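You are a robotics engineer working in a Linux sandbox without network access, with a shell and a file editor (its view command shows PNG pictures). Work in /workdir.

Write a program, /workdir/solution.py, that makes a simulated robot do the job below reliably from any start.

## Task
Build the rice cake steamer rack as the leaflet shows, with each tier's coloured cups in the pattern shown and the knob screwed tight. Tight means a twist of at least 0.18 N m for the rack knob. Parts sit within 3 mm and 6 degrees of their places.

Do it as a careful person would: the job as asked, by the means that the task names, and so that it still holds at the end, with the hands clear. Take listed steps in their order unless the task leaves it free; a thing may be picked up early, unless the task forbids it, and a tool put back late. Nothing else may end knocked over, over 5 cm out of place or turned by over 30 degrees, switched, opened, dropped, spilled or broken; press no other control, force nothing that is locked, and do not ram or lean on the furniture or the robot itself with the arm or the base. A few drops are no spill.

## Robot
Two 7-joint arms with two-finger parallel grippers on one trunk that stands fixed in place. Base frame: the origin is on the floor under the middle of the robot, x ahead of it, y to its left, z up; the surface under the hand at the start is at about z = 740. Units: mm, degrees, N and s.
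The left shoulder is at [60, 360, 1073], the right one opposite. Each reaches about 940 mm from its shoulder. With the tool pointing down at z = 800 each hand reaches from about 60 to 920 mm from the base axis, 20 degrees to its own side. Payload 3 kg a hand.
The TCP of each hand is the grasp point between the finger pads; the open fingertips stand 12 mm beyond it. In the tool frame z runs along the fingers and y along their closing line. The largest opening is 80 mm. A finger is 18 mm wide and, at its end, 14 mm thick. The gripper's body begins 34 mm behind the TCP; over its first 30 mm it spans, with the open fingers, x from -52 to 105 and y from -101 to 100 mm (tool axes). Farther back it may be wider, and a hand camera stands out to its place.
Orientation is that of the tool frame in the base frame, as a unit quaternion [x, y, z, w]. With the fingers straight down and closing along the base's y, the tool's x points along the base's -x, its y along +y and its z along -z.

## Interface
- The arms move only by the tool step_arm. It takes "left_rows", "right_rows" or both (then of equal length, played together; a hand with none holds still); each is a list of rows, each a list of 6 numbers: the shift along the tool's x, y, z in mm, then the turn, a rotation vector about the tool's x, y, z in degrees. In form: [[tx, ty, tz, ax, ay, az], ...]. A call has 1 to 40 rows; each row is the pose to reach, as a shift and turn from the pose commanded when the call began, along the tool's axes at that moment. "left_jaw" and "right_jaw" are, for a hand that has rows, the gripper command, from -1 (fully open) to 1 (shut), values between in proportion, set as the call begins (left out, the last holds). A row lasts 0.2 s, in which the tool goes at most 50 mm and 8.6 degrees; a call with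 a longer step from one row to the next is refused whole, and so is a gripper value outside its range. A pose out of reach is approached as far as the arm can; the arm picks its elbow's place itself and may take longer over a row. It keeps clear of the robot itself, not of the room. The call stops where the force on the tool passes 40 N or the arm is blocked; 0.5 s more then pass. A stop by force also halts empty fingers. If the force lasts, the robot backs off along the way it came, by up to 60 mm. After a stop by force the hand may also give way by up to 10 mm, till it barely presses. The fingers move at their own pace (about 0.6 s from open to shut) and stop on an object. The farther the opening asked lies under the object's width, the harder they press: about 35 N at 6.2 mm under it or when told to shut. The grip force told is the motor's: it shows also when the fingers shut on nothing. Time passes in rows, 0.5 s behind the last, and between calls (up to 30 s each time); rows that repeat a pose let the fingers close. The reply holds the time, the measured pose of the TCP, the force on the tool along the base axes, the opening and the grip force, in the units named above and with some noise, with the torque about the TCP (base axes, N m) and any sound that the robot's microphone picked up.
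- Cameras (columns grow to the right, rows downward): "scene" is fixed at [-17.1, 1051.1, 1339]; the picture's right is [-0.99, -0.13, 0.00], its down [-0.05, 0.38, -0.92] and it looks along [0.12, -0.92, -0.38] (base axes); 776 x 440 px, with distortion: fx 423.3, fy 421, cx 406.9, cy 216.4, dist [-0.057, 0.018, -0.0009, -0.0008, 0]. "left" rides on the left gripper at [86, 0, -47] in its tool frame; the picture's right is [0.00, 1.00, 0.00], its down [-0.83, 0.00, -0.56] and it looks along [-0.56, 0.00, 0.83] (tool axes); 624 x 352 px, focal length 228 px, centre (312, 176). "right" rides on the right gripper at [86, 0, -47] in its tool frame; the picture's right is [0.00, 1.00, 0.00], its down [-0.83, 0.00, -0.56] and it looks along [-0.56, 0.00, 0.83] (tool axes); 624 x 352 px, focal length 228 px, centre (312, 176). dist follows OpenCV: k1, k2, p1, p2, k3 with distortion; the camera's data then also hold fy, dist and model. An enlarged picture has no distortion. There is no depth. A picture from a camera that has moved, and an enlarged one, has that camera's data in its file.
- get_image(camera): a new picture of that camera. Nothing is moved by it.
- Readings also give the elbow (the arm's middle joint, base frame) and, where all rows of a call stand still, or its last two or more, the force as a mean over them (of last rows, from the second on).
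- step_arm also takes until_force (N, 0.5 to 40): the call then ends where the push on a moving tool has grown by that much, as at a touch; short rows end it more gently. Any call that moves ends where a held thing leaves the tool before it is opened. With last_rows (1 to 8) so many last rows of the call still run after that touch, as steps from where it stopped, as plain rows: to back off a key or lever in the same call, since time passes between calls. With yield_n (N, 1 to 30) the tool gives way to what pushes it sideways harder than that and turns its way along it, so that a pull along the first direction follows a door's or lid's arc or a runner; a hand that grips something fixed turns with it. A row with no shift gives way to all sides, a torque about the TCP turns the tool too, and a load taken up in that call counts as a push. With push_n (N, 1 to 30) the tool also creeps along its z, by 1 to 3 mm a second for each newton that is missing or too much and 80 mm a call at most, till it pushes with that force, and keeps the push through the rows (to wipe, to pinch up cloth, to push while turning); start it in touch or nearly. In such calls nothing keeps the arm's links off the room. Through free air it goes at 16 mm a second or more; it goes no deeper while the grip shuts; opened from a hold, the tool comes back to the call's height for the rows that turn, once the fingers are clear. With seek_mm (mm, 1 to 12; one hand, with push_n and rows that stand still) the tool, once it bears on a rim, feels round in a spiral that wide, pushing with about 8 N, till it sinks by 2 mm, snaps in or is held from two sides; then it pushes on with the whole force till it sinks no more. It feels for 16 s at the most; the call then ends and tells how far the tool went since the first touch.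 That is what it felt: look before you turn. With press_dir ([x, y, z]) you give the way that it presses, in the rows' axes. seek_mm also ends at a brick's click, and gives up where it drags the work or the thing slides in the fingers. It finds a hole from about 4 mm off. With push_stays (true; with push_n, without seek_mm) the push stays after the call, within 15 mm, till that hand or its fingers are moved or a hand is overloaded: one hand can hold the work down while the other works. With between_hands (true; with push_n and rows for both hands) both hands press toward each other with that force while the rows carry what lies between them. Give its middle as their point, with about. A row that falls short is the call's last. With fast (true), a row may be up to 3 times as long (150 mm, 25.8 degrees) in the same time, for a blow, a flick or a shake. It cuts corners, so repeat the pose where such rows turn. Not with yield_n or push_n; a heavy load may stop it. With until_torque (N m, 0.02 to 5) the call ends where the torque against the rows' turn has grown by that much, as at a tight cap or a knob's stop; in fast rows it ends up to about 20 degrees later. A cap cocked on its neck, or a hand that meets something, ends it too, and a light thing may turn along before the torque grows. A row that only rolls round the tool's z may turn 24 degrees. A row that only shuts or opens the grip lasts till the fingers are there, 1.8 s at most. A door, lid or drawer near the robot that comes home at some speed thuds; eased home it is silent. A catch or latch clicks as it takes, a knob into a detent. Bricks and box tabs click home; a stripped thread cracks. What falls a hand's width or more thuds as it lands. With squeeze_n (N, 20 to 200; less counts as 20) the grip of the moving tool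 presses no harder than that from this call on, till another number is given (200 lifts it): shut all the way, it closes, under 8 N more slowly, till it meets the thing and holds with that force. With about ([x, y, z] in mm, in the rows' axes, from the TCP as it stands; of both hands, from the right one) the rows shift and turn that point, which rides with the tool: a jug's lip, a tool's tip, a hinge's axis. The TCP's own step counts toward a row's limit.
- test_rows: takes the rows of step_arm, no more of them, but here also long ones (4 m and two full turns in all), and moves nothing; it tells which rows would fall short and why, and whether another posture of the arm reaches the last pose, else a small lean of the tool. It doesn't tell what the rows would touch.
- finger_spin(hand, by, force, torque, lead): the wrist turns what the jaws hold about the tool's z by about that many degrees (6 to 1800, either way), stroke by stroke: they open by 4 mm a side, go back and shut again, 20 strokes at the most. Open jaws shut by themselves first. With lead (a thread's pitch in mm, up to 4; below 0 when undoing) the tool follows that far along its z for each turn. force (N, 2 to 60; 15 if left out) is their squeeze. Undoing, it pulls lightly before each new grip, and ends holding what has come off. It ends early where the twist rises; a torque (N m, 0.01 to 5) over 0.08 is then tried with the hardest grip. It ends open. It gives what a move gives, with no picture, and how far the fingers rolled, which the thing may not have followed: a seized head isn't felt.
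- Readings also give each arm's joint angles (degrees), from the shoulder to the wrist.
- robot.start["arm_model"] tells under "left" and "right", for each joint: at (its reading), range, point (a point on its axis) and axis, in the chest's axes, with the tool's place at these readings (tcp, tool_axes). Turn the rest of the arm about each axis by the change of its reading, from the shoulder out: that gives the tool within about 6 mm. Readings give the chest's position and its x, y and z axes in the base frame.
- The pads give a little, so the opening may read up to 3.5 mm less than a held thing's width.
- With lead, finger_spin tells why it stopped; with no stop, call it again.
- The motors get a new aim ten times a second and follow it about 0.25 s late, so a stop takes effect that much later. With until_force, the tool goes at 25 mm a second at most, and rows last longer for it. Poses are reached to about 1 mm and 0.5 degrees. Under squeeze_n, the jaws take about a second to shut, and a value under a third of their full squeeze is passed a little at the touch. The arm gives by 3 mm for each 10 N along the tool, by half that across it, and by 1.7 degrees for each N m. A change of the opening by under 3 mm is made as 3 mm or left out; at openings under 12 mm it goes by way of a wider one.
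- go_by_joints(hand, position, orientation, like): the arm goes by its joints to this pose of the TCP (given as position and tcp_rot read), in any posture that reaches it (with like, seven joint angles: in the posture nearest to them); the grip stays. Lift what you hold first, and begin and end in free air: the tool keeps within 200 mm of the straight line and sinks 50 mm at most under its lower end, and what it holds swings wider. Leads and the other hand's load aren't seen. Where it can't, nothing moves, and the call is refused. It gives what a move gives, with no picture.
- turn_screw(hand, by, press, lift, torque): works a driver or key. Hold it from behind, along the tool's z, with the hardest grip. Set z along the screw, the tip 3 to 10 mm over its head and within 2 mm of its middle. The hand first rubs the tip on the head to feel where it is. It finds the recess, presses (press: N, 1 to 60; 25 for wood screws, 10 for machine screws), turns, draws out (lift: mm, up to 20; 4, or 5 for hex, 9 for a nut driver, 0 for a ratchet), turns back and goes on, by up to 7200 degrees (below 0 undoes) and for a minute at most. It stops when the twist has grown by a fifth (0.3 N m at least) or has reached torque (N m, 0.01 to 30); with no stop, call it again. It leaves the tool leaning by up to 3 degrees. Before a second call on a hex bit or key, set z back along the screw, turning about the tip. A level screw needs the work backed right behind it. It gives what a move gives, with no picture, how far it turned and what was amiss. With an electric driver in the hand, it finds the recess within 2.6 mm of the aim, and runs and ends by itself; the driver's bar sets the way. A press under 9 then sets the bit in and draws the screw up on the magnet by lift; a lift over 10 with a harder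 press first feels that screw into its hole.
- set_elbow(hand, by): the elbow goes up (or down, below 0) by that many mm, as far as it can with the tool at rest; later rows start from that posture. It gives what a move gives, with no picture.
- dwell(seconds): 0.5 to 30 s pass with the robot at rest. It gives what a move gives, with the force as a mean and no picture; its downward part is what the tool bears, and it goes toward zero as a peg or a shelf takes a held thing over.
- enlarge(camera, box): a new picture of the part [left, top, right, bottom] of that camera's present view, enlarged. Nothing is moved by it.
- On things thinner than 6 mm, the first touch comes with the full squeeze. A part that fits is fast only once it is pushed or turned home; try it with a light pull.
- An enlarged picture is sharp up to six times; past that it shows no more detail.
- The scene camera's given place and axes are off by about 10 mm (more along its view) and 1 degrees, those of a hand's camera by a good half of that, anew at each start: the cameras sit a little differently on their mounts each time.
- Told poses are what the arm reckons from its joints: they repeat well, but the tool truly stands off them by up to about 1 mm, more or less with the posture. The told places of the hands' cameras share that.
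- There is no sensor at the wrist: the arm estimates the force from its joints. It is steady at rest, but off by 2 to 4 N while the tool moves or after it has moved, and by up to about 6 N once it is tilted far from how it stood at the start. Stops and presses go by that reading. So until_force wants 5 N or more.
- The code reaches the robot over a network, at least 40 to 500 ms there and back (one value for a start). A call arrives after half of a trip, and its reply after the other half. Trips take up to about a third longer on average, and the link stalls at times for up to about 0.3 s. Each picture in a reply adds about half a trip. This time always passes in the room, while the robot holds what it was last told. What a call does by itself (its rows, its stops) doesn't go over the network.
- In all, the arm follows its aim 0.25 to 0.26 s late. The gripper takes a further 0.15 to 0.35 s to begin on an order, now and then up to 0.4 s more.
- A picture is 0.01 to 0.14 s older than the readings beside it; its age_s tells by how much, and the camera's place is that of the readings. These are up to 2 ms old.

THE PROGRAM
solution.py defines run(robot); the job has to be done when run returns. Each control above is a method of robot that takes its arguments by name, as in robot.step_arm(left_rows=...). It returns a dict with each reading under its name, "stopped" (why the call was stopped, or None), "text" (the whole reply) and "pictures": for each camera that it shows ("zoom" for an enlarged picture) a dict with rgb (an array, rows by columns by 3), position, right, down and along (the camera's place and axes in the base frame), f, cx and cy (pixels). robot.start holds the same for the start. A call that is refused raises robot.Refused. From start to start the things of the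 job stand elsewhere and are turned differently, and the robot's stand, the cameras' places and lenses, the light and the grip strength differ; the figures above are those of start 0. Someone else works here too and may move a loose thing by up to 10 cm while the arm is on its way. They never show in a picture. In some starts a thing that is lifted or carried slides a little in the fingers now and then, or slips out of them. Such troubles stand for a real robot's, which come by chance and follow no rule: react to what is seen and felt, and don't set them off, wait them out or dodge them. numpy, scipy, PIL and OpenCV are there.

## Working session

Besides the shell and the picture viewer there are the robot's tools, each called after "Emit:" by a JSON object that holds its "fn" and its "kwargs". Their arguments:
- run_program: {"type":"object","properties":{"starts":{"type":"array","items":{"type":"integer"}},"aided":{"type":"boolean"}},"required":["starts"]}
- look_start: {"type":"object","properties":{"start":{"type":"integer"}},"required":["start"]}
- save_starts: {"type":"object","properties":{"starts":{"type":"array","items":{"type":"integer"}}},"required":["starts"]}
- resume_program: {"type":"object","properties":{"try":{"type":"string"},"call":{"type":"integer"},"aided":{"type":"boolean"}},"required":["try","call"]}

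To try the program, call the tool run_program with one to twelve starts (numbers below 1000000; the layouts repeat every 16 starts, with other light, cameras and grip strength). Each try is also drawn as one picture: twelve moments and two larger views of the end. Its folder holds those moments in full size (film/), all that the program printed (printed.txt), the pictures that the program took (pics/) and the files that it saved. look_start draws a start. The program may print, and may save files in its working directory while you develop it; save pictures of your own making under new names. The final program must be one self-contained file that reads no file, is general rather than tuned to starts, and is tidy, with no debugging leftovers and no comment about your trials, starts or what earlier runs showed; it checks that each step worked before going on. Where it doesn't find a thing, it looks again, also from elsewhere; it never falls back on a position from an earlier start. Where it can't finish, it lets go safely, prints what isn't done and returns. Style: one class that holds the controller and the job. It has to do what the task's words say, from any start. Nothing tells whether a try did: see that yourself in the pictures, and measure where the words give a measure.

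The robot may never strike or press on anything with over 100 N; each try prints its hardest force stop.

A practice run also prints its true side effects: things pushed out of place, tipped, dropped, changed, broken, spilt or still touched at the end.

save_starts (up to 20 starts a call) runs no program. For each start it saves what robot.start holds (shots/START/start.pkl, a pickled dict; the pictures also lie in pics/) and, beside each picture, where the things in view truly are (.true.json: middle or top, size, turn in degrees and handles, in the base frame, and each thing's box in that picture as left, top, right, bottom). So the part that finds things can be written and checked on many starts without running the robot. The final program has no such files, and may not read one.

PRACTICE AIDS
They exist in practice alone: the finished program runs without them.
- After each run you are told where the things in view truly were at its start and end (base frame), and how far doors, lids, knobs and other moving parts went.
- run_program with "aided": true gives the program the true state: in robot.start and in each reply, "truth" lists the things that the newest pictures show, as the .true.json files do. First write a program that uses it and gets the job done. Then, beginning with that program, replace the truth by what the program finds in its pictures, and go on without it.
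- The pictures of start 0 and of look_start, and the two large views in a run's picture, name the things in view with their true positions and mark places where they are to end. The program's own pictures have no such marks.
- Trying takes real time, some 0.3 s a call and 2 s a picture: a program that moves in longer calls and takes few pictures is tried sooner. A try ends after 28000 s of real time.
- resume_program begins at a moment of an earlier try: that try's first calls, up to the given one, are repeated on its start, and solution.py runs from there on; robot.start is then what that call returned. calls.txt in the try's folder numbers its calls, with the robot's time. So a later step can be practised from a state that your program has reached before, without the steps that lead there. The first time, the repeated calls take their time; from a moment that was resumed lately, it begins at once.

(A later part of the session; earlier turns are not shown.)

```bash
cd /workdir && sed -n 1,330p src/c_builder.py
```

```text
# ---------------------------------------------------------------- the job

class RackBuilder:
    """Finds the parts and builds the rack, one hand at a time. A setback raises RuntimeError and leads to a new survey."""

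    def __init__(self, robot):
        self.robot, self.readings = robot, robot.start
        self.hand, self.held, self.origin = 'left', None, None
        self.told_mount, self.mount_error = {}, {}
        for hand in SIDES:
            (p, R), (eye, axes) = self.pose(hand), camera_pose(robot.start['pictures'][hand])
            self.told_mount[hand] = (eye - p) @ R, R.T @ axes
        self.rack = self.leaflet = self.spots = None
        self.loose, self.doubted, self.unreached = [], [], []
        self.surveys, self.tight = 0, False

        def seat(kind, height, colour=None, ring=0):
            offset = height * UP + (RING_CIRCLE * rz(60 * ring)[:, 0] if colour else 0)
            return Record(kind=kind, colour=colour, offset=offset, ring=ring, filled=False)

        self.lower = [seat('cup', 15, colour, ring) for ring, colour in enumerate(LOWER_PATTERN)]
        self.upper = [seat('cup', TIER_RISE + 14, colour, ring) for ring, colour in enumerate(UPPER_PATTERN)]
        self.spacer, self.tier, self.knob = seat('spacer', 27), seat('tier', TIER_RISE + TIER_MIDDLE), seat('knob', 113)
        self.steps = {'lower cups': self.lower, 'spacer': [self.spacer], 'tier': [self.tier],
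                      'upper cups': self.upper, 'knob': [self.knob]}
        self.seats = sum(self.steps.values(), [])

    def run(self):
        finished = False
        for _ in range(SETBACKS):
            finished = self.attempt(self.let_go, self.survey, self.build)
            if finished:
                break
        for _ in range(3):
            if self.attempt(self.let_go, lambda: self.use(None)):
                break
        undone = [name for name, seats in self.steps.items() if not all(seat.filled for seat in seats)]
        undone += ['tightening the knob'] * (not self.tight)
        print('The rack is built.' if finished else f"Not done: {', '.join(undone) or 'the last check'}.")

    def attempt(self, *actions):
        try:
            for action in actions:
                action()
        except (RuntimeError, self.robot.Refused) as setback:
            print('Setback:', setback)
            return False
        return True

    def build(self):
        for seats in self.steps.values():
            empty = [seat for seat in seats if not seat.filled]
            # The far rings come first: with no neighbours yet, the hand may come at them from any side.
            for seat in sorted(empty, key=lambda seat: -apart(self.part_in(seat).p, SHOULDERS['left'])):
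                self.fill(seat)
            if empty:
                self.inspect()
            if self.tier.filled and not self.knob.filled:
                self.align_tier()
        if not self.tight:
            self.screw_knob()
            self.inspect()

    # ------------------------------------------------------------ moving

    def pose(self, hand=None):
        hand = hand or self.hand
        return np.array(self.readings[f'{hand}_position'], float), Rotation.from_quat(self.readings[f'{hand}_tcp_rot']).as_matrix()

    def reading(self, name):
        return self.readings[f'{self.hand}_{name}']

    def step(self, rows, gap=None, **options):
        """Plays rows with the hand at work; gives the reason if it was stopped."""
        if gap is not None:
            options[f'{self.hand}_jaw'] = float(np.clip(1 - gap / 40, -1, 1))
        self.readings = self.robot.step_arm(**{f'{self.hand}_rows': np.array(rows, float).tolist()}, **options)
        if self.held and self.reading('finger_gap') < KINDS[self.held.kind].width / 2:
            kind, self.held = self.held.kind, None
            raise RuntimeError(f'the {kind} slipped out of the fingers')
        return self.readings['stopped']

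    def follow(self, poses, **options):
        """Goes through the poses; tells whether a guarded move met something."""
        for first in range(0, len(poses), 40):
            (p, R), part = self.pose(), poses[first:first + 40]
            stopped = self.step([[*(q - p) @ R, *rotation_vector(R.T @ Q)] for q, Q in part], **options)
            if stopped and 'until_force' in options:
                return True
            if stopped:
                raise RuntimeError(f'the {self.hand} arm was {stopped}')
            if np.linalg.norm(self.pose()[0] - part[-1][0]) > 12 or angle_between(self.pose()[1], part[-1][1]) > 6:
                self.unreached.append((self.hand, *poses[-1]))
                raise RuntimeError(f'the {self.hand} arm fell short')
        return False

    def move(self, p, R, step=12):
        self.follow(paced(*line(self.hand, self.pose(), (p, R)), step))

    def settle(self, p, R, within=0.3):
        for _ in range(5):
            if np.linalg.norm(self.pose()[0] - p) < within and angle_between(self.pose()[1], R) < 0.5:
                break
            self.move(p, R)

    def touch(self, p, R, step=5, force=6):
        """Goes gently towards a pose; tells whether it met something."""
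        return self.follow(paced(*line(self.hand, self.pose(), (p, R)), step), until_force=force)

    def roll(self, angle, step, **options):
        angles = np.linspace(0, angle, int(abs(angle) / step) + 2)[1:]
        return self.step([[0, 0, 0, 0, 0, a] for a in [*angles, angle]], **options)

    def lifted(self, p, R):
        """The poses raised, where need be, till the hand and its load pass over the rack."""
        ceiling = TABLE + BOARD + BASE_HEIGHT + ROD_TOP + 14 + 23 * self.knob.filled
        height = np.maximum(p[..., 2], ceiling + depth_below(R, hand_boxes(64, self.held)))
        return p + np.multiply.outer(height - p[..., 2], UP), R

    def rise(self):
        p, R = self.lifted(*self.pose())
        if p[2] > self.pose()[0][2] + 4:
            self.move(p, R, 20)

    def travel(self, p, R, gap=None):
        """Goes to a pose, or above it, high over the rack and clear of the leaflet."""
        self.rise()
        a, b = posture(self.hand, *self.pose()), posture(self.hand, *self.lifted(p, R))
        boxes, routes = hand_boxes(80, self.held), []
        for radius, height in ((np.inf, 0), (560, 0), (420, 0), (520, TABLE + 330)):
            corners = [a, *(np.r_[min(q[0], radius), q[1], max(q[2], height), q[3:]] for q in (a, b)), b]
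            legs = [self.lifted(*swing(self.hand, u, v)) for u, v in zip(corners, corners[1:]) if (u != v).any()]
            poses = [pose for leg in legs for pose in paced(*leg, 42)]
            room = clearance(*map(np.array, zip(*poses)), boxes, self.leaflet.face) if self.leaflet and poses else [0]
            routes.append((min(room), poses))
            if min(room) >= min(room[0], room[-1]) - 1:
                routes = routes[-1:]
                break
        self.follow(max(routes, key=lambda route: route[0])[1], gap=gap)

    def use(self, hand):
        """Parks the other hand, or both."""
        for other, side in SIDES.items():
            parking = np.array([400, 560 * side, TABLE + 320])
            if other != hand and np.linalg.norm(self.pose(other)[0] - parking) > 30:
                self.hand = other
                self.travel(parking, DOWN)
        self.hand = hand or self.hand

    def hands(self):
        return sorted(SIDES, key=lambda hand: hand != self.hand)

    def shut(self, kind):
        self.step([[0] * 6], gap=0, squeeze_n=KINDS[kind].squeeze)
        if abs(self.reading('finger_gap') - KINDS[kind].width) > 4:
            raise RuntimeError(f'the fingers did not close on the {kind}')

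    def open(self, gap):
        self.held = None
        self.step([[0] * 6], gap=gap)

    # ------------------------------------------------------------ looking

    def look(self, zoom=1, at=None):
        """A picture from the hand at work, enlarged about its middle or about a place."""
        if zoom == 1:
            picture = self.robot.get_image(camera=self.hand)['pictures'][self.hand]
        else:
            whole = self.robot.start['pictures'][self.hand]
            size, middle = np.array(whole['rgb'].shape[1::-1]), np.array([whole['cx'], whole['cy']])
            if at is not None:
                (p, R), (eye, axes) = self.pose(), self.told_mount[self.hand]
                q = ((at - p) @ R - eye) @ axes
                middle = middle + whole['f'] * q[:2] / q[2]
            half = size / 2 / zoom
            middle = np.clip(middle, half, size - half)
            picture = self.robot.enlarge(camera=self.hand, box=np.r_[middle - half, middle + half].tolist())['pictures']['zoom']
        rgb, told = np.asarray(picture['rgb'], np.float32), camera_pose(picture)
        R = told[1] @ self.told_mount[self.hand][1].T
        view = Record(hand=self.hand, told=told, tool=(told[0] - R @ self.told_mount[self.hand][0], R),
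                      gap=self.reading('finger_gap'), rgb=rgb, grey=np.log(rgb.mean(2) + 8), maps={},
                      f=picture['f'], centre=np.array([picture['cx'], picture['cy']]) - 0.5)
        aim(view, self.mount_error.get(self.hand, np.zeros(6)))
        return view

    def look_from(self, p, R, zoom=1):
        """A picture from this pose, or from the nearest that the arm reaches with ease."""
        far = reach(self.hand, *self.lifted(p, R))
        outward = unit((p - SHOULDERS[self.hand]) * [1, 1, 0])
        self.travel(p + 1.2 * (np.clip(far, 240, 690) - far) * outward, R)
        return self.look(zoom)

    def look_at_rack(self, bearing, elevation, distance, zoom=1):
        top = self.top_plate()
        return self.look_from(*look_pose(top, heading(top - SHOULDERS[self.hand]) + bearing, elevation, distance), zoom)

    def survey(self):
        """Looks over the whole table with both hands, each time from somewhat different places."""
        aside = 40 * min(self.surveys, 1) * rz(130.0 * self.surveys)[:, 0]
        self.surveys += 1
        R, views = ry(19) @ DOWN, []
        for hand in self.hands():
            self.use(hand)
            for x, y in SURVEY_EYES:
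                views.append(self.look_from([x, y * SIDES[hand], TABLE + 390] + aside - R @ CAMERA, R))
        self.leaflet = self.leaflet or find_leaflet(views)
        if len(self.mount_error) < len(SIDES):
            self.calibrate_cameras(views)
            for view in views:
                aim(view, self.mount_error[view.hand])
        self.leaflet = find_leaflet(views) or self.leaflet
        if not self.leaflet and self.surveys < 3:
            raise RuntimeError('the leaflet is not in sight')
        close_views = self.check_seats() if self.surveys > 1 else []
        self.spots = flat_spots(views)
        self.find_loose(views, close_views)

    def calibrate_cameras(self, views):
        bases = [plate for plate in survey_plates(views) if plate.bore < 0.35]
        if not bases:
            raise RuntimeError('the base is not in sight')
        self.rack = Record(p=np.r_[bases[0].p[:2], TABLE + BASE_HEIGHT], yaw=yaw_of(bases[0].R))
        for hand in [hand for hand in self.hands() if hand not in self.mount_error]:
            self.use(hand)
            sightings = []
            for look in CALIBRATION_LOOKS:
                view = self.look_at_rack(*look, zoom=1.8)
                sightings += find_plates(view, self.rack.p, rz(self.rack.yaw), 40, (10, 1), 12)[:1]
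            if len(sightings) < len(CALIBRATION_LOOKS) - (self.surveys > 1):
                raise RuntimeError('the base is no longer where it was')
            error, self.rack, disagreement = calibrate(sightings)
            if disagreement > 2:
                raise RuntimeError('the pictures of the base disagree')
            self.mount_error[hand] = error
        self.rack.yaw = self.rack.base_yaw = -90 + wrap(self.rack.yaw + 90, 60)

    def open_table(self, points, margin=0):
        """Which points are beside the rack and not under or behind the leaflet."""
        free = apart(points, self.rack.p) > 105 + margin
        if self.leaflet:
            local = (points - self.leaflet.p) @ self.leaflet.R
            free &= (local[..., 0] < -5 - margin) | (np.abs(local[..., 1]) > self.leaflet.half + margin)
        return free

    def vacant(self, points, margin=0):
        """Which points are on the open table and clear of the loose parts."""
        free = self.open_table(points, margin)
        for part in self.loose:
            free &= apart(points, part.p) > margin + (95 if part.kind == 'tier' else 30)
        return free

    def find_loose(self, views, close_views):
        """Finds the parts that the empty seats still need, on the table or astray on the rack."""
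        def keep(parts, count):
            for part in parts:
                part.merit -= 0.15 * sum(apart(part.p, p) < 20 for p in self.doubted)
            self.loose += distinct(sorted(parts, key=lambda part: -part.merit))[:count]

        self.loose = []
        if not self.tier.filled:
            keep([Record(kind='tier', colour=None, p=plate.p + TIER_MIDDLE * plate.R[:, 2], R=plate.R, merit=plate.bore)
                  for plate in survey_plates(views) if self.open_table(plate.p)], 1)
        table = plan_grid(WORK_AREA, 4.0, TABLE + 18)
        rack = plan_grid(around(self.rack.p, 130), 4.0, self.top_plate()[2] + 19)
        astray = apart(rack, self.rack.p) < 105
        for seat in self.upper + [self.knob] if self.tier.filled else self.lower:
            astray &= ~(seat.filled & (apart(rack, self.part_in(seat).p) < 25))
        for kind, colour in [('cup', colour) for colour in HUES] + [('knob', None)]:
            count = sum((seat.kind, seat.colour, seat.filled) == (kind, colour, False) for seat in self.seats)
            if count:
                found = find_round(views, kind, colour, table, self.open_table(table) if colour else self.vacant(table), count)
                if close_views and len(found) < count:
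                    found += [part for part in find_round(close_views, kind, colour, rack, astray, count)
                              if not any(seat.filled and np.linalg.norm(self.part_in(seat).p - part.p) < 8 for seat in self.seats)]
                keep(found, count)
        if not self.spacer.filled:
            keep(find_spacers(views, self.vacant), 1)

    def notice_newcomers(self, view, part):
        """Adds cups that have come to stand near a part since the survey; tells whether there are any."""
        grid = plan_grid(around(part.p, 130), 4.0, TABLE + 18)
        allowed = self.vacant(grid, 10) & self.open_table(grid, 25)
        found = [cup for colour in HUES for cup in find_round([view], 'cup', colour, grid, allowed, 1) if self.vacant(cup.p, 10)]
        self.loose += found
        return bool(found)

    def forget(self, part):
        self.loose = [other for other in self.loose if other.kind != part.kind or np.linalg.norm(other.p - part.p) > 15]

    # ------------------------------------------------------------ the rack

    def top_plate(self):
        return self.rack.p + TIER_RISE * self.tier.filled * UP

    def part_in(self, seat):
        """The part as it is to sit."""
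        return Record(kind=seat.kind, colour=seat.colour, p=self.rack.p + rz(self.rack.yaw) @ seat.offset,
                      R=rz(self.rack.yaw + 60 * seat.ring))

    def track_rack(self, view, radius):
        """Measures the rack anew by its top plate; tells whether the picture shows that within the radius."""
        top = self.top_plate()
        plates = [plate for plate in find_plates(view, top, rz(self.rack.yaw), radius, (1.0, 0.25)) if abs(plate.p[2] - top[2]) < 4]
        if plates:
            turn = wrap(yaw_of(plates[0].R) - self.rack.yaw, 60)
            if not self.tier.filled or apart(plates[0].p, top) > 8:
                self.rack.base_yaw += turn
            self.rack.p, self.rack.yaw = np.r_[plates[0].p[:2], self.rack.p[2]], self.rack.yaw + turn
        return bool(plates)

    def find_rack(self):
        """Looks for the rack from two sides, and from farther off if need be; gives the pictures that show it as it stands."""
        views = []
        for look in INSPECTION_LOOKS + CALIBRATION_LOOKS + INSPECTION_LOOKS:
            view, before = self.look_at_rack(*look), self.rack.p
            if self.track_rack(view, 140):
                views = views * bool(apart(before, self.rack.p) < 4) + [view]
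            if len(views) == 2:
                return views
        raise RuntimeError('the rack is not in sight')

    def sits(self, views, seat):
        """Whether the pictures show the right part upright in the seat."""
        ideal = self.part_in(seat)
        sunk = THREAD * (seat is self.knob and self.tight)
        fit = refit(views, changed(ideal, p=ideal.p - sunk * UP), (4, 3, 5))
        height = fit.p[2] - ideal.p[2]
        return bool(fit.quality > 0.45 and apart(fit.p, ideal.p) < 3.2 and tilt_of(fit.R) < 6.5
                    and -3.5 - THREAD * (seat is self.knob) < height < 3.5)
```

```bash
cd /workdir && sed -n 331,640p src/c_builder.py; cat src/w_dev.py
```

```text
    def check_seats(self):
        """Finds the rack and notes which of the seats in sight are rightly filled; gives the pictures."""
        views = self.find_rack()
        for seat in self.upper if self.tier.filled else self.lower:
            seat.filled = self.sits(views, seat)
        if self.knob.filled and not self.tight:
            self.knob.filled = self.sits(views, self.knob)
        return views

    def inspect(self):
        filled = [seat for seat in self.seats if seat.filled]
        self.check_seats()
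        for seat in filled:
            if not seat.filled:
                raise RuntimeError(f'a {seat.kind} is not in its place')

    # ------------------------------------------------------------ planning

    def obstacles(self, leaving_out=()):
        parts = [part for part in self.loose if all(np.linalg.norm(part.p - other.p) > 15 for other in leaving_out)]
        parts += [self.part_in(seat) for seat in self.seats if seat.filled]
        parts.append(Record(kind='base', p=self.rack.p + (KINDS['base'].length / 2 - BASE_HEIGHT) * UP, R=LEVEL))
        return np.vstack([points_of(part) for part in parts] + ([self.leaflet.face] if self.leaflet else []))

    def best_pose(self, hand, hold, target, gap, obstacles, extra=0.0):
        """The easiest pose in which a hand has this hold of a part at the target; the part may be spun about its axis."""
        R = target.R @ rz(SPINS) @ hold.R.T
        p, boxes = target.p - R @ hold.p, hand_boxes(gap)
        reaches = np.array([reach(hand, p + height * UP, R) for height in (0, 60, max(TABLE + 180 - target.p[2], 0))])
        near, far, twist, lean = reaches.min(0), reaches.max(0), np.abs(posture(hand, p, R)[:, 5]), tilt_of(R @ DOWN)
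        lowest = p[:, 2] - depth_below(R, boxes)
        cost = (extra + (np.maximum(270 - near, 0) / 25) ** 2 + (np.maximum(far - 670, 0) / 20) ** 2 + (twist / 110) ** 4
                + (lean / 22) ** 2 + (np.maximum(TABLE + BOARD + 5 - lowest, 0) / 4) ** 2)
        floor = min(TABLE + BOARD + 1, points_of(target)[:, 2].min() - 1)
        ok = (near > 215) & (far < 715) & (twist < 140) & (lean < 75) & (lowest > floor)
        room, away = np.zeros(len(p)), apart(obstacles, target.p)
        room[ok] = clearance(p[ok], R[ok], boxes, obstacles[(away > 6) & (away < 320)])     # the rod goes inside a part
        cost = np.where(room > 0.4, cost + (np.maximum(14 - room, 0) / 5) ** 2, np.inf)
        for other, q, Q in self.unreached:
            cost += 20 * ((other == hand) & (apart(p, q) < 40) & (angle_between(R, Q) < 20))
        if hand == self.hand and apart(self.pose()[0], target.p) < 40:
            cost += angle_between(R, self.pose()[1]) / 10
        best = cost.argmin()
        return Record(p=p[best], R=R[best], cost=cost[best])

    def plan(self, parts, targets):
        """The hand, hold and part for the easiest way to bring one of the parts to one of the targets, if there is any."""
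        shape = KINDS[parts[0].kind]
        if parts[0].kind == 'spacer':
            parts = parts + [changed(part, R=part.R @ ry(180)) for part in parts]
        at_target, at_part = self.obstacles(parts), [self.obstacles([part]) for part in parts]
        best = Record(cost=np.inf)
        for hand in self.hands():
            change = 2.5 * (hand != self.hand)
            for hold in holds_of(parts[0].kind):
                put = min((self.best_pose(hand, hold, target, shape.release, at_target).cost for target in targets), default=np.inf)
                for part, obstacles in zip(parts, at_part) if change + put < best.cost else ():
                    for gap in (shape.open, shape.open - 7):
                        take = self.best_pose(hand, hold, part, gap, obstacles, extra=4.0 * (gap < shape.open))
                        if change + put + take.cost < best.cost:
                            best = Record(hand=hand, hold=hold, part=part, gap=gap, cost=change + put + take.cost)
        return best if best.cost < np.inf else None

    def target_for(self, seat):
        """Where the part for a seat is let go."""
        part = self.part_in(seat)
        return changed(part, p=part.p + SPACER_SLIDE * (seat is self.spacer) * UP)

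    def free_targets(self, kind):
        """Flat, free places near the rack to stand a part on."""
        spots, rough = self.spots
        cost = np.where(self.vacant(spots, 50), rough + 1e-4 * apart(spots, self.rack.p), np.inf)
        targets = []
        while len(targets) < 6 and cost.min() < np.inf:
            spot = spots[cost.argmin()]
            cost[apart(spots, spot) < 70] = np.inf
            targets.append(Record(kind=kind, p=spot + KINDS[kind].length / 2 * UP, R=LEVEL))
        return targets

    def pose_over(self, seat, hold):
        askew = 30.0 * (SPINS % 60 > 0) * (seat is self.tier and hold is self.held)
        pose = self.best_pose(self.hand, hold, self.target_for(seat), KINDS[seat.kind].release, self.obstacles(), askew)
        if pose.cost == np.inf:
            raise RuntimeError(f'the {seat.kind} cannot be put in place as it is held')
        return pose.p, pose.R

    # ------------------------------------------------------------ handling

    def fill(self, seat):
        """Brings a part to the seat; one that cannot go there in one grip, or is astray on the rack, is first stood on the table."""
        for _ in range(6):
            astray = [part for part in self.loose if apart(part.p, self.rack.p) < 100][:1]
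            parts = astray or [part for part in self.loose if (part.kind, part.colour) == (seat.kind, seat.colour)]
            if not parts:
                raise RuntimeError(f"no {' '.join(filter(None, (seat.colour, seat.kind)))} is in sight")
            direct = None if astray else self.plan(parts, [self.target_for(seat)])
            plan = direct or (parts[0].kind != 'tier' and self.plan(parts, self.free_targets(parts[0].kind)))
            if not plan:
                raise RuntimeError(f'there is no way to take the {parts[0].kind}')
            self.use(plan.hand)
            if seat is self.tier:
                self.hover_over(seat, plan.hold)        # once held, the tier hides the base
            if self.pick(plan):
                if direct:
                    return self.place(seat)
                self.put_down()
        raise RuntimeError(f'the {seat.kind} would not go to its place')

    def grasp_pose(self, plan, part):
        """The pose that grips the part, and the place from which the fingers come down on it."""
        pose = self.best_pose(self.hand, plan.hold, part, plan.gap, self.obstacles([part]))
        if pose.cost == np.inf:
            raise RuntimeError(f'there is no room to grip the {part.kind}')
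        return pose.p, pose.R, pose.p + 55 * unit(UP - pose.R[2, 1] * pose.R[:, 1])

    def pick(self, plan):
        """Takes the planned part; gives False, with nothing touched, if things there are not as they were."""
        part = plan.part
        p, R, hover = self.grasp_pose(plan, part)
        self.travel(hover, R, gap=plan.gap)
        views = [self.look()]
        moved = self.notice_newcomers(views[0], part)
        fit = refit_resting(views, part)
        if fit.quality > 0.4 and not moved:
            self.move(hover, R)
            views.append(self.look(1 if part.kind == 'tier' else 2, fit.p))
            fit = refit_resting(views, changed(fit, R=part.R))
        if fit.quality < 0.5:
            self.forget(part)
            self.doubted.append(part.p)
        if fit.quality < 0.5 or moved:
            return False
        p, R, hover = self.grasp_pose(plan, fit)
        if angle_between(R, self.pose()[1]) > 25:
            self.travel(hover, R)
        self.settle(hover, R, 1.0)
        if not self.touch(p, R):
            self.settle(p, R, 0.5)
        elif np.linalg.norm(self.pose()[0] - p) > 5:
            raise RuntimeError(f'the hand met something on its way to the {part.kind}')
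        p, R = self.pose()
        self.shut(part.kind)
        self.forget(part)
        self.origin = fit
        self.held = changed(fit, p=((fit.p - p) @ R) * [1, 0, 1], R=R.T @ fit.R if part.kind == 'tier' else plan.hold.R)
        self.rise()
        return True

    def measure_hold(self, view):
        """Measures how the part lies in the fingers, where it may have slid or turned."""
        p, R = view.tool
        guess = changed(self.held, p=p + R @ self.held.p, R=R @ self.held.R)
        fit = refit([view], guess, (2, 2, 4))
        if fit.quality < 0.7:
            others = [refit([view], changed(guess, p=p + turn @ (guess.p - p) - slide * UP, R=turn @ guess.R), (3, 3, 6))
                      for turn in turned(np.outer((0, -15, 15), R[:, 1])) for slide in (0, 6)]
            fit = max([fit] + others, key=lambda other: other.quality)
        if fit.quality > 0.5:
            self.held = changed(fit, p=(fit.p - p) @ R, R=R.T @ fit.R)

    def hover_over(self, seat, hold):
        """Brings the hand over a seat and measures the rack from there, or else from the side; gives the picture."""
        self.travel(*self.pose_over(seat, hold))
        view = self.look()
        if not (self.held and seat is self.tier) and not self.track_rack(view, 14):
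            self.find_rack()
            self.travel(*self.pose_over(seat, hold if not self.held else self.held))
            view = self.look()
        return view

    def place(self, seat):
        for _ in range(3):
            self.measure_hold(self.hover_over(seat, self.held))
            p, R = self.pose_over(seat, self.held)
            if angle_between(R, self.pose()[1]) > 12:
                continue
            if self.lower_into_ring(p, R) if seat.kind == 'cup' else self.lower_onto_rod(seat, p, R):
                break
        else:
            raise RuntimeError(f'the {seat.kind} did not go home')
        self.open(KINDS[seat.kind].release)
        seat.filled = True
        self.rise()
        if seat.kind == 'cup':
            view = self.look()
            self.track_rack(view, 14)
            if not self.sits([view], seat):
                self.inspect()

    def lower_into_ring(self, p, R):
        self.settle(*self.lifted(p, R), 2.0)
        self.settle(p + 22 * UP, R, 0.5)
        self.touch(p + 0.3 * UP, R)
        return self.pose()[0][2] < p[2] + 3.5

    def lower_onto_rod(self, seat, p, R):
        """Threads the held part onto the rod, feeling for it if the part lands on its top; tells whether it went home."""
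        foot = self.target_for(seat).p[2] - KINDS[seat.kind].length / 2
        meeting = p + (self.rack.p[2] + ROD_TOP - foot) * UP

        def sunk(depth, step):
            met = self.touch(np.r_[self.pose()[0][:2], meeting[2] - depth], R, step)
            return meeting[2] - self.pose()[0][2], met

        self.settle(*self.lifted(p, R), 2.0)
        self.settle(meeting + 5 * UP, R)
        if sunk(5.5, 2)[0] < 3.5:
            self.step([[0] * 6] * 3, push_n=8, seek_mm=4, press_dir=(-UP @ self.pose()[1]).tolist())
            if meeting[2] - self.pose()[0][2] < 3.5:
                return False
        home = meeting[2] - p[2]
        depth, met = sunk(home + 5 * (seat is not self.spacer), 4)
        return abs(depth - home) < 3.5 and (met or seat is self.spacer)

    def put_down(self):
        """Stands the held part on a free place; the tier goes back to where it lay."""
        kind = self.held.kind
        self.rise()
        self.measure_hold(self.look())
        obstacles, targets = self.obstacles(), [self.origin] if kind == 'tier' else self.free_targets(kind) or [self.origin]
        poses = [self.best_pose(self.hand, self.held, target, KINDS[kind].release, obstacles, k / 2) for k, target in enumerate(targets)]
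        pose = min(poses, key=lambda pose: pose.cost)
        if pose.cost == np.inf:
            R = rz(heading(targets[0].p - SHOULDERS[self.hand])) @ DOWN
            pose = Record(p=np.r_[targets[0].p[:2], TABLE + depth_below(R, hand_boxes(64, self.held))], R=R)
        self.travel(pose.p, pose.R)
        self.touch(pose.p - 6 * UP, pose.R)
        p, R = self.pose()
        self.loose.append(changed(self.held, p=p + R @ self.held.p, R=R @ self.held.R))
        self.open(KINDS[kind].release)
        self.rise()

    def let_go(self):
        if self.held:
            self.put_down()
        elif self.reading('gripper_force') > 5:
            self.open(self.reading('finger_gap') + 10)
        self.rise()

    # ------------------------------------------------------------ turning things on the rod

    def straddle(self, kind, height, twist):
        """Brings the open fingers straight down round a part on the rod; gives the pose."""
        self.use(min(SIDES, key=lambda hand: abs(reach(hand, self.rack.p + height * UP, DOWN) - 480) + 100 * (hand != self.hand)))
        R = rz(middle_yaw(self.hand, heading(self.rack.p - SHOULDERS[self.hand])) + twist) @ DOWN
        self.travel(self.rack.p + height * UP, R, gap=KINDS[kind].release)
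        if not self.track_rack(self.look(), 14):
            raise RuntimeError('the rack is no longer where it was')
        p = self.rack.p + height * UP
        self.settle(*self.lifted(p, R), 1.0)
        if self.touch(p, R):
            raise RuntimeError(f'the hand met something on its way to the {kind}')
        self.settle(p, R)
        return p, R

    def align_tier(self):
        """Turns the tier by its hub till its rings are over those of the base."""
        for _ in range(3):
            if abs(wrap(self.rack.yaw - self.rack.base_yaw, 60)) < 2.5:
                return
            self.straddle('tier', self.tier.offset[2] + KINDS['tier'].grip + 2, 0)
            self.shut('tier')
            skew = wrap(self.rack.yaw - self.rack.base_yaw, 60)
            self.roll(skew, 3)
            self.rack.yaw -= skew
            self.open(KINDS['tier'].release)
            self.inspect()
        raise RuntimeError('the tier would not line up with the base')

    def press(self, force):
        """Presses down on what the fingers grip, so that the rack does not turn on the table."""
        depth = np.clip((force - self.reading('ft_force')[2]) / 1.9, -16, 16)
        self.step([[0, 0, share * depth, 0, 0, 0] for share in (0.5, 1, 1)])

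    def screw_knob(self):
        p, R = self.straddle('knob', self.knob.offset[2] + KINDS['knob'].grip - THREAD / 2, STROKE / 2)
        for _ in range(16):
            self.shut('knob')
            self.press(20)
            free = self.reading('moment')[2]
            if self.roll(STROKE, 12, until_torque=0.3) or self.reading('moment')[2] > free + 0.25:
                self.tight = self.nip_up()
            self.press(0)
            self.open(KINDS['knob'].release)
            if self.tight:
                return self.rise()
            self.roll(posture(self.hand, *self.pose())[5] - STROKE / 2, 22)
            self.settle(p, R, 0.5)
        raise RuntimeError('the knob does not come tight')

    def nip_up(self):
        """Turns on in small steps, never back; tells whether the knob bears a firm twist."""
        self.press(27)
        enough, firm = np.clip(self.reading('moment')[2] + 0.25, 0.35, 0.42), 0
        for _ in range(16):
            self.step([[0, 0, 0, 0, 0, angle] for angle in (1, 2, 2, 2)])
            firm = firm + 1 if self.reading('moment')[2] > enough else 0
            if firm == 2:
                return True
        return False


def run(robot):
    RackBuilder(robot).run()


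# ======== development wrapper (not part of the final program)
import pickle, time, traceback
np.set_printoptions(precision=1, suppress=True, linewidth=220)
_LOG, _VIEWS, _S = [], [], Record(truth=[], calls=0, b=None)
def log(*a):
    _LOG.append('%6.1f #%d ' % (_S.b.readings['time_s'], _S.calls) + ' '.join('%.2f' % x if isinstance(x, (float, np.floating)) else str(x) for x in a))
class Proxy:
    def __init__(s, r): s._r = r; s.start = r.start; s.Refused = r.Refused
    def __getattr__(s, n):
        def f(**k):
            _S.calls += 1
            rep = getattr(s._r, n)(**k)
            if n in ('get_image', 'enlarge'): _S.truth = rep.get('truth') or []
            else:
                extra = [l for l in rep['text'].split('\n') if l and not l.startswith(('left_', 'right_', 'time', 'chest', 'left joints', 'right joints', 'head pan'))]
                h = _S.b.hand
                if extra or rep['stopped']: log('   reply', h, rep[h + '_position'], rep[h + '_ft_force'], rep[h + '_finger_gap'], str(extra)[:330], (rep['stopped'] or '')[:60])
            return rep
        return f
def tr(kind, p, colour=None):
    c = [t for t in _S.truth if {'base': 'rack base'}.get(kind, kind) in t['name'] and (not colour or colour in t['name']) and 'yaw' in t]
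    if not c: return 'T?'
    t = min(c, key=lambda t: np.linalg.norm(np.array(t['centre']) - p))
    return 'err%s T.tilt%d T.yaw%d' % (p - t['centre'], t['tilt'], t['yaw'])
def show(q): return '%s %s %s tilt%.1f q%.2f' % (q.colour or '', q.kind, q.p, tilt_of(q.R), getattr(q, 'quality', -1))
def hook(name, after=None, before=None):
    f = getattr(RackBuilder, name)
    def g(s, *a, **k):
        if before: before(s, *a, **k)
        r = f(s, *a, **k)
        if after: after(s, r, *a, **k)
        return r
    setattr(RackBuilder, name, g)
def _look(s, v, *a, **k):
    v.call = _S.calls
    _VIEWS.append(dict(call=_S.calls, hand=v.hand, told=v.told, tool=v.tool, gap=v.gap, f=v.f, centre=v.centre, truth=_S.truth, held=s.held and vars(s.held).copy(), time=s.readings['time_s']))
hook('look', _look)
def _survey(s, r):
    log('SURVEY', s.surveys, 'rack', s.rack.p, s.rack.yaw, 'leaflet', s.leaflet and (s.leaflet.p, round(s.leaflet.half)), 'mounts', s.mount_error)
    seen = {(t['name'], tuple(t['centre'])): t for v in _VIEWS[-20:] for t in v['truth'] if 'centre' in t}
    keep, _S.truth = _S.truth, list(seen.values())
    for q in s.loose: log('    ', show(q), 'm%.2f' % q.merit, tr(q.kind, q.p, q.colour))
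    _S.truth = keep
hook('survey', _survey)
hook('plan', lambda s, r, parts, t: log('PLAN', len(t), r and (r.hand, show(r.part), 'pitch %.0f' % np.degrees(np.arctan2(r.hold.R[0, 2], -r.hold.R[2, 2])), r.gap, round(r.cost, 1))))
hook('track_rack', lambda s, r, v, rad: log('  track', r, rad, s.rack.p, s.rack.yaw, s.rack.base_yaw, tr('tier', s.top_plate() + 16 * UP) if s.tier.filled else tr('base', s.rack.p + 45 * UP)))
hook('shut', lambda s, r, k: log('  shut', k, s.reading('position'), s.reading('finger_gap'), s.reading('gripper_force')))
hook('measure_hold', lambda s, r, v: log('  hold', s.held.p, s.held.R[:, 2].round(3).tolist(), s.reading('finger_gap')), lambda s, v: log('  hold before', s.held.p, s.held.R[:, 2].round(3).tolist()))
hook('sits', lambda s, r, v, seat: seat.filled and log('  sits', r, seat.colour, seat.ring, 'off', _S.fit.p - s.part_in(seat).p))
hook('lower_into_ring', lambda s, r, p, R: log('  ring', r, s.pose()[0] - p, s.reading('ft_force'), 'joints', np.round(s.reading('joint angles'))))
hook('lower_onto_rod', lambda s, r, seat, p, R: log('  ROD', seat.kind, r, s.pose()[0] - p, s.reading('ft_force')))
hook('press', lambda s, r, f: log('  press', f, s.reading('position'), s.reading('ft_force'), 'Mz', s.reading('moment')[2]))
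hook('roll', lambda s, r, a, st, **k: log('  roll', float(a), 'twist', posture(s.hand, *s.pose())[5], s.reading('ft_force'), 'Mz', s.reading('moment')[2]))
hook('nip_up', lambda s, r: log('  NIP', r, _S.mz[-18:]), lambda s: setattr(_S, 'mz', []))
_S.mz = []
hook('step', lambda s, r, *a, **k: _S.mz.append(s.reading('moment')[2]))
hook('notice_newcomers', lambda s, r, v, p: r and log('  NEWCOMER', show(s.loose[-1]), tr('cup', s.loose[-1].p, s.loose[-1].colour)))
_refit = refit
def refit(views, part, slack):
    r = _S.fit = _refit(views, part, slack)
    if r.quality > 0.3 or slack not in ((4, 3, 5), (4, .5, .2)): log('    fit', len(views), slack, show(r), tr(r.kind, r.p, r.colour))
    return r
_print = print
def print(*a):
    log('PRINT', *a); _print('%.0f' % _S.b.readings['time_s'], *a)
def run(robot):
    b = _S.b = RackBuilder(Proxy(robot)); t0 = time.time()
    try:
        b.run()
        if 'after_run' in globals(): after_run(b)
    except Exception:
        _print(traceback.format_exc()[-900:]); _LOG.append(traceback.format_exc())
    finally:
        open('dev.txt', 'w').write('\n'.join(_LOG) + '\n')
        pickle.dump((_VIEWS, b.mount_error), open('views.pkl', 'wb'))
        _print('real %.0f s, %d calls' % (time.time() - t0, _S.calls))
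```

```bash
cd /workdir && grep -v "fit \|reply\|track\|hold before" runs/012_start37/dev.txt | cut -c1-210 | sed -n 1,95p
```

```text
  61.7 #35 SURVEY 1 rack [580.3  29.6 755. ] -89.02 leaflet (array([787.3,  20.8, 740. ]), 244) mounts {'right': array([-4. ,  0.3,  2.9,  0.5,  0.2, -0.3]), 'left': array([ 2.4, -3.8,  2.5, -0.1,  0.1, -0.2])}
  61.7 #35       tier [ 616.8 -330.4  766.4] tilt0.1 q-1.00 m1.24 err[ 0.8 -0.4 -0.6] T.tilt0 T.yaw8
  61.7 #35      pink cup [609.  211.5 761. ] tilt1.6 q0.86 m1.46 err[ 1.   0.5 -1. ] T.tilt0 T.yaw-151
  61.7 #35      pink cup [703.1 466.7 753.3] tilt3.6 q0.84 m1.44 err[ 1.1  0.7 -0.7] T.tilt0 T.yaw-131
  61.7 #35      pink cup [484.5 410.8 758.7] tilt14.1 q0.76 m1.36 err[0.5 1.8 0.7] T.tilt19 T.yaw-89
  61.7 #35      purple cup [572.7 355.7 760.7] tilt2.1 q0.60 m1.20 err[ 0.7  0.7 -1.3] T.tilt0 T.yaw-90
  61.7 #35      purple cup [654.4 367.  760.9] tilt2.6 q0.51 m1.11 err[ 1.4  1.  -1.1] T.tilt0 T.yaw179
  61.7 #35      green cup [672.5 294.3 760.8] tilt1.3 q0.90 m1.50 err[ 0.5  1.3 -1.2] T.tilt0 T.yaw69
  61.7 #35      green cup [520.5 206.6 760.7] tilt1.1 q0.79 m1.39 err[ 0.5  0.6 -1.3] T.tilt0 T.yaw-80
  61.7 #35      green cup [488.3 286.1 760.8] tilt0.9 q0.79 m1.39 err[ 0.3  1.1 -1.2] T.tilt0 T.yaw170
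  61.7 #35      yellow cup [352.6 211.5 758.5] tilt13.9 q0.80 m1.40 err[-0.4  0.5  0.5] T.tilt19 T.yaw13
  61.7 #35      yellow cup [598.1 477.6 756.3] tilt11.2 q0.75 m1.35 err[0.1 2.6 2.3] T.tilt0 T.yaw-108
  61.7 #35      yellow cup [417.1 309.1 761.2] tilt1.6 q0.75 m1.35 err[ 1.1  1.1 -0.8] T.tilt0 T.yaw11
  61.7 #35      yellow cup [403.3 467.  760.4] tilt6.9 q0.64 m1.24 err[0.3 2.  6.4] T.tilt0 T.yaw129
  61.7 #35       knob [ 566.5 -115.6  755.7] tilt0.9 q0.86 m1.46 err[0.5 0.4 0.7] T.tilt0 T.yaw55
  61.7 #35       spacer [ 446.8 -112.   765.2] tilt0.6 q0.89 m1.04 err[ 0.8 -0.  -0.8] T.tilt0 T.yaw85
  61.7 #35 PLAN 1 ('left', 'green cup [488.3 286.1 760.8] tilt0.9 q0.79', 'pitch 0', 64, np.float64(2.0))
  92.7 #45   shut cup [489.1, 284.9, 772.8] 45.10 17.90
  97.6 #48   hold [-2.   0.3 13. ] [-0.002, -0.005, -1.0] 45.00
 108.4 #55   ring True [-0.1 -0.2 -0.2] [0.5, -0.5, 0.1] joints [ 21.  46.  12.  95. -13.  40. -30.]
 112.1 #58   sits True green 1 off [-0.8  1.8  0.4]
 112.1 #58 PLAN 1 ('left', 'pink cup [609.  211.5 761. ] tilt1.6 q0.86', 'pitch 0', 64, np.float64(2.0))
 125.5 #66   shut cup [609.1, 211.2, 773.4] 44.30 17.10
 130.8 #69   hold [-2.6 -0.  13.2] [0.025, -0.013, -1.0] 43.60
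 141.7 #76   ring True [0.  0.2 0.7] [-0.5, -1.4, 1.4] joints [ 20.  44.  19. 100. -22.  40. -68.]
 144.9 #79   sits True pink 0 off [1.1 1.7 0.6]
 144.9 #79 PLAN 1 ('left', 'pink cup [703.1 466.7 753.3] tilt3.6 q0.84', 'pitch 0', 64, np.float64(2.1))
 153.4 #83 PLAN 1 ('left', 'pink cup [484.5 410.8 758.7] tilt14.1 q0.76', 'pitch 0', 64, np.float64(2.4))
 169.4 #91   shut cup [487.1, 410.2, 768.4] 44.30 18.40
 174.9 #94   hold [-1.7  1.6 10.9] [-0.003, -0.08, -0.997] 43.40
 181.3 #97   ring True [0.5 0.2 0.6] [0.1, -0.1, 0.5] joints [ 13.  44.  15.  99. -14.  43. -74.]
 184.6 #100   sits True pink 2 off [1.2 1.5 1. ]
 184.6 #100 PLAN 1 ('left', 'green cup [520.5 206.6 760.7] tilt1.1 q0.79', 'pitch 0', 64, np.float64(2.2))
 202.3 #112   shut cup [521.0, 205.8, 773.3] 45.40 18.10
 207.2 #115   hold [-2.7  0.2 13.4] [0.012, 0.012, -1.0] 45.10
 213.5 #118   ring True [-0.6  0.  -0. ] [0.8, -0.7, -0.2] joints [ 29.  35.   9. 117. -11.  30.  37.]
 217.0 #121   sits True green 5 off [-2.1  0.4  0.7]
 217.0 #121 PLAN 1 ('left', 'green cup [672.5 294.3 760.8] tilt1.3 q0.90', 'pitch 0', 64, np.float64(2.0))
 229.6 #128   shut cup [672.7, 293.9, 774.1] 44.90 18.00
 234.1 #131   hold [-2.5  0.3 13.7] [0.005, -0.003, -1.0] 44.80
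 240.3 #134   ring True [-0.1 -0.1  0.7] [-1.0, 0.9, 1.6] joints [ 14.  34.  12. 119. -13.  29. -13.]
 243.8 #137   sits True green 3 off [-1.5  1.4  0.3]
 243.8 #137 PRINT Setback: no pink cup is in sight
 275.8 #158   sits True pink 0 off [0.4 1.7 0. ]
 275.8 #158   sits True green 1 off [-0.8  1.9 -0.6]
 275.8 #158   sits True pink 2 off [ 0.3  1.1 -0.8]
 275.8 #158   sits True green 3 off [-1.1  1.8 -0.7]
 275.8 #158   sits True green 5 off [-1.4  0.4 -0.1]
 275.8 #158 SURVEY 2 rack [579.9  30.2 755. ] -88.83 leaflet (array([789.7,  16.9, 740. ]), 240) mounts {'right': array([-4. ,  0.3,  2.9,  0.5,  0.2, -0.3]), 'left': array([ 2.4, -3.8,  2.5, -0.1,  0.1, -0.2])
 275.8 #158       tier [ 616.7 -330.9  766.6] tilt0.0 q-1.00 m1.10 err[ 0.7 -0.9 -0.4] T.tilt0 T.yaw8
 275.8 #158      pink cup [679.7 550.2 753.4] tilt3.1 q0.87 m1.47 err[ 0.7  1.2 -0.6] T.tilt0 T.yaw-132
 275.8 #158      purple cup [572.5 355.8 760.9] tilt1.2 q0.55 m1.15 err[ 0.5  0.8 -1.1] T.tilt0 T.yaw-90
 275.8 #158      purple cup [654.3 366.8 760.7] tilt1.3 q0.54 m1.14 err[ 1.3  0.8 -1.3] T.tilt0 T.yaw179
 275.8 #158      yellow cup [599.8 477.6 755.4] tilt10.1 q0.84 m1.44 err[1.8 2.6 1.4] T.tilt0 T.yaw-108
 275.8 #158      yellow cup [416.3 309.  761. ] tilt0.9 q0.81 m1.41 err[ 0.3  1.  -1. ] T.tilt0 T.yaw11
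 275.8 #158      yellow cup [352.5 210.6 758. ] tilt15.5 q0.76 m1.36 err[-0.5 -0.4  0. ] T.tilt19 T.yaw13
 275.8 #158      yellow cup [402.8 468.1 761.8] tilt11.9 q0.64 m1.24 err[-0.2  3.1  7.8] T.tilt0 T.yaw129
 275.8 #158       knob [ 566.6 -115.8  755.7] tilt0.7 q0.84 m1.44 err[0.6 0.2 0.7] T.tilt0 T.yaw55
 275.8 #158       spacer [ 446.8 -112.4  765.5] tilt0.9 q0.85 m1.00 err[ 0.8 -0.4 -0.5] T.tilt0 T.yaw85
 275.8 #158 PLAN 1 ('left', 'pink cup [679.7 550.2 753.4] tilt3.1 q0.87', 'pitch 0', 64, np.float64(8.8))
 301.9 #166   shut cup [679.5, 549.6, 765.8] 45.40 18.60
 308.0 #169   hold [ 0.   1.4 12.3] [-0.026, -0.078, -0.997] 44.40
 308.0 #169 PRINT Setback: the cup cannot be put in place as it is held
 308.0 #170   hold [ 0.3  1.6 12.3] [-0.03, -0.086, -0.996] 44.40
 352.5 #195   sits True pink 0 off [0.3 1.7 0.3]
 352.5 #195   sits True green 1 off [-0.6  1.7 -1. ]
 352.5 #195   sits True pink 2 off [ 0.4  1.  -0.9]
 352.5 #195   sits True green 3 off [-1.2  2.  -0.8]
 352.5 #195   sits True green 5 off [-1.5  0.4 -0.2]
 352.5 #195 SURVEY 3 rack [579.9  30.4 755. ] -88.85 leaflet (array([793.6,   1.2, 740. ]), 237) mounts {'right': array([-4. ,  0.3,  2.9,  0.5,  0.2, -0.3]), 'left': array([ 2.4, -3.8,  2.5, -0.1,  0.1, -0.2])
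 352.5 #195       tier [ 616.4 -330.6  767. ] tilt0.2 q-1.00 m1.13 err[ 0.4 -0.6 -0. ] T.tilt0 T.yaw8
 352.5 #195      pink cup [551.7 229.5 760.5] tilt0.7 q0.85 m1.45 err[ 0.7  0.5 -1.5] T.tilt0 T.yaw127
 352.5 #195      purple cup [572.7 355.8 760.7] tilt2.0 q0.59 m1.19 err[ 0.7  0.8 -1.3] T.tilt0 T.yaw-90
 352.5 #195      purple cup [654.2 366.9 761. ] tilt1.9 q0.51 m1.11 err[ 1.2  0.9 -1. ] T.tilt0 T.yaw179
 352.5 #195      yellow cup [352.9 210.8 758.4] tilt17.5 q0.75 m1.35 err[-0.1 -0.2  0.4] T.tilt19 T.yaw13
 352.5 #195      yellow cup [598.9 477.7 757.9] tilt13.0 q0.72 m1.32 err[0.9 2.7 3.9] T.tilt0 T.yaw-108
 352.5 #195      yellow cup [420.5 311.4 762.3] tilt19.2 q0.67 m1.27 err[4.5 3.4 0.3] T.tilt0 T.yaw11
 352.5 #195      yellow cup [404.2 465.5 762.2] tilt8.2 q0.60 m1.20 err[1.2 0.5 8.2] T.tilt0 T.yaw129
 352.5 #195       knob [ 566.4 -115.7  755.8] tilt0.6 q0.81 m1.41 err[0.4 0.3 0.8] T.tilt0 T.yaw55
 352.5 #195       spacer [ 447.  -112.4  765.3] tilt0.5 q0.86 m1.01 err[ 1.  -0.4 -0.7] T.tilt0 T.yaw85
 352.5 #195 PLAN 1 ('left', 'pink cup [551.7 229.5 760.5] tilt0.7 q0.85', 'pitch 0', 64, np.float64(8.7))
 380.2 #204   shut cup [552.1, 229.1, 772.7] 44.50 18.30
 384.7 #207   hold [-1.6  0.5 11.2] [-0.035, -0.014, -0.999] 43.40
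 392.1 #211   ring True [-0.7 -0.3  0.6] [0.0, -0.7, 0.2] joints [ 30.  30.   2. 127.  -1.  21.   5.]
 395.7 #214   sits False pink 4 off [-3.4  0.9  2.6]
 401.6 #218   sits True pink 0 off [-0.3  1.9  0.5]
 401.6 #218   sits True green 1 off [-1.5  2.1 -0.3]
 401.6 #218   sits True pink 2 off [-0.6  0.9  0.5]
 401.6 #218   sits True green 3 off [-1.9  1.5  0.8]
 401.6 #218   sits True pink 4 off [-1.1 -0.1  0.1]
 401.6 #218   sits True green 5 off [-1.6  0.8 -0.6]
 408.3 #222   sits True pink 0 off [-0.5  1.8  0.6]
 408.3 #222   sits True green 1 off [-1.2  1.7 -0.6]
 408.3 #222   sits True pink 2 off [-0.4  0.5  0.3]
 408.3 #222   sits True green 3 off [-1.6  1.2  0.3]
```

```bash
cd /workdir && grep -v "fit \|reply\|track\|hold before\|sits True\|      [a-z ]* \[" runs/012_start37/dev.txt | cut -c1-190 | sed -n '36,200p' | grep -v "press\|roll\|shut knob" | head -70; ls runs/012_start37/pics | head -5; sed -n '/#83 PLAN/,+0p;/#8[0-3] /p' runs/012_start37/dev.txt | cut -c1-200
```

```text
 408.3 #222 PLAN 1 ('left', ' spacer [ 447.  -112.4  765.3] tilt0.5 q0.86', 'pitch 0', 44, np.float64(0.0))
 426.1 #234   shut spacer [447.6, -111.8, 783.3] 21.00 25.60
 427.6 #235 PRINT Setback: the spacer slipped out of the fingers
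 463.4 #258 SURVEY 4 rack [580.1  30.2 755. ] -88.79 leaflet (array([791.5,   6.8, 740. ]), 230) mounts {'right': array([-4. ,  0.3,  2.9,  0.5,  0.2, -0.3]), 'left': array([ 2.4, -3.8,  2.5
 463.4 #258 PLAN 1 ('right', ' spacer [ 446.8 -111.8  765.4] tilt0.5 q0.93', 'pitch 0', 44, np.float64(0.0))
 490.3 #268   shut spacer [446.7, -111.9, 784.1] 20.60 25.10
 494.8 #271   hold [-0.9 -0.3 18.5] [-0.005, -0.002, -1.0] 20.60
 504.3 #275   ROD spacer True [-0.4 -0.1 -0.2] [-0.5, 0.1, -2.3]
 512.5 #281 PLAN 1 ('right', ' tier [ 616.9 -330.6  766.6] tilt0.1 q-1.00', 'pitch 0', 46, np.float64(0.0))
 529.0 #290   shut tier [617.0, -330.1, 778.2] 23.20 25.20
 534.3 #293   hold [-0.2 -0.3 10.6] [-0.001, -0.001, -1.0] 23.20
 547.2 #301   ROD tier True [0.7 0.3 0.6] [-0.9, -0.3, -3.5]
 555.0 #307 PLAN 1 ('right', 'yellow cup [417.5 307.8 761.9] tilt2.6 q0.78', 'pitch 0', 64, np.float64(2.6))
 569.1 #314   shut cup [416.9, 308.1, 773.5] 44.80 18.20
 574.6 #317   hold [-7.9  0.1 17. ] [0.005, 0.021, -1.0] 44.60
 583.5 #323   ring True [0.  0.4 2.2] [-0.4, 0.4, 3.0] joints [ 25.  39.   8.  96.  -6.  46. -57.]
 586.4 #326   sits False yellow 1 off [ 0.5  0.9 -0.4]
 591.9 #330 PLAN 1 ('right', 'yellow cup [351.8 212.1 758.5] tilt10.7 q0.74', 'pitch 0', 64, np.float64(2.9))
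 615.5 #344   shut cup [349.9, 210.7, 769.7] 45.20 18.10
 621.0 #347   hold [-4.5 -0.2 15. ] [0.108, 0.022, -0.994] 45.20
 630.0 #353   ring True [-0.1  0.2  1.7] [-1.7, 3.0, 2.9] joints [ 28.  32.   5. 108.  -8.  46. -34.]
 632.9 #356 PLAN 1 ('left', 'purple cup [572.6 355.6 761. ] tilt1.0 q0.62', 'pitch 0', 64, np.float64(5.1))
 640.3 #359   NEWCOMER purple cup [656.  366.1 760. ] tilt1.1 q0.55 err[ 3.   0.1 -2. ] T.tilt0 T.yaw179
 640.3 #359 PLAN 1 ('left', 'purple cup [656.  366.1 760. ] tilt1.1 q0.55', 'pitch 0', 64, np.float64(2.6))
 651.5 #366   shut cup [654.8, 366.4, 772.9] 43.80 18.50
 656.4 #369   hold [-0.1  0.  12.3] [0.0, 0.0, -1.0] 43.30
 660.5 #371   ring True [ 0.1 -0.5  1.5] [1.1, -1.4, 3.0] joints [ 31.  35.  -4. 105.   4.  40. -64.]
 663.3 #374 PLAN 1 ('left', 'purple cup [572.6 355.6 761. ] tilt1.0 q0.62', 'pitch 0', 64, np.float64(2.6))
 675.8 #381   shut cup [572.7, 355.5, 774.0] 43.70 19.10
 681.0 #384   hold [-0.2  0.  11.9] [0.0, 0.0, -1.0] 43.30
 690.0 #390   ring True [-0.3 -0.6  1. ] [1.7, -1.1, 2.5] joints [ 45.  28.  -7. 118.   5.  34.   6.]
 692.9 #393 PLAN 1 ('left', 'yellow cup [599.1 477.6 755.4] tilt9.1 q0.81', 'pitch 0', 64, np.float64(2.8))
 710.2 #403   shut cup [598.9, 476.3, 765.6] 45.20 18.30
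 715.7 #406   hold [-1.4 -0.4 11.8] [-0.035, 0.018, -0.999] 45.20
 722.3 #410   ring True [ 0.1 -0.1  0.7] [1.2, -1.8, 0.9] joints [ 28.  26.  -1. 122.   2.  30. -43.]
 725.2 #413 PLAN 1 ('left', 'yellow cup [406.1 462.7 760.2] tilt7.5 q0.54', 'pitch 0', 64, np.float64(5.9))
 738.1 #420   shut cup [404.0, 465.8, 766.1] 45.50 19.00
 745.0 #423   hold [-3.3 -0.8 14.6] [0.03, -0.013, -0.999] 44.40
 750.4 #426   ring True [0.2 0.3 0.4] [0.8, -0.9, 0.1] joints [  48.   23.  -15.  126.    8.   31. -120.]
 762.4 #433 PLAN 1 ('right', ' knob [ 566.5 -115.6  755.7] tilt0.5 q0.89', 'pitch -16', 56, np.float64(4.9))
 790.2 #449   hold [ 2.3 -0.3  9.7] [-0.453, 0.013, -0.891] 34.30
 808.1 #458   ROD knob True [-1.6  0.1 -0.2] [0.9, 0.1, -0.1]
 935.9 #524   NIP False [0.06, 0.03, 0.01, 0.2, 0.14, 0.1, 0.04, 0.05, 0.08, 0.14, 0.11, 0.19, 0.24, 0.22, 0.23, 0.16, 0.17]
1046.0 #582   NIP True [0.18, 0.28, 0.29, 0.39, 0.48, 0.42, 0.41, 0.25, 0.31, 0.35, 0.4, 0.52, 0.71]
1061.8 #590 PRINT The rack is built.
000_left.json
000_left.png
000_right.json
000_right.png
000_scene.json
 150.5 #81     fit 1 (4, 2.5, 6) pink cup [703.  466.7 753.5] tilt2.2 q0.98 err[ 1.   0.7 -0.5] T.tilt0 T.yaw-131
 150.5 #81     fit 1 (4, 0.5, 0.2) pink cup [702.5 466.4 754.1] tilt0.0 q0.88 err[0.5 0.4 0.1] T.tilt0 T.yaw-131
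 150.5 #81     fit 1 (4, 0.5, 0.2) pink cup [700.1 465.4 762. ] tilt0.0 q0.45 err[-1.9 -0.6  8. ] T.tilt0 T.yaw-131
 153.4 #83     fit 2 (4, 2.5, 6) pink cup [703.  466.7 753.7] tilt2.1 q0.43 err[ 24.  -82.3  -0.3] T.tilt0 T.yaw-132
 153.4 #83     fit 2 (4, 0.5, 0.2) pink cup [702.4 466.4 754.1] tilt0.0 q0.39 err[ 23.4 -82.6   0.1] T.tilt0 T.yaw-132
 153.4 #83 PLAN 1 ('left', 'pink cup [484.5 410.8 758.7] tilt14.1 q0.76', 'pitch 0', 64, np.float64(2.4))
 153.4 #83 PLAN 1 ('left', 'pink cup [484.5 410.8 758.7] tilt14.1 q0.76', 'pitch 0', 64, np.float64(2.4))
```

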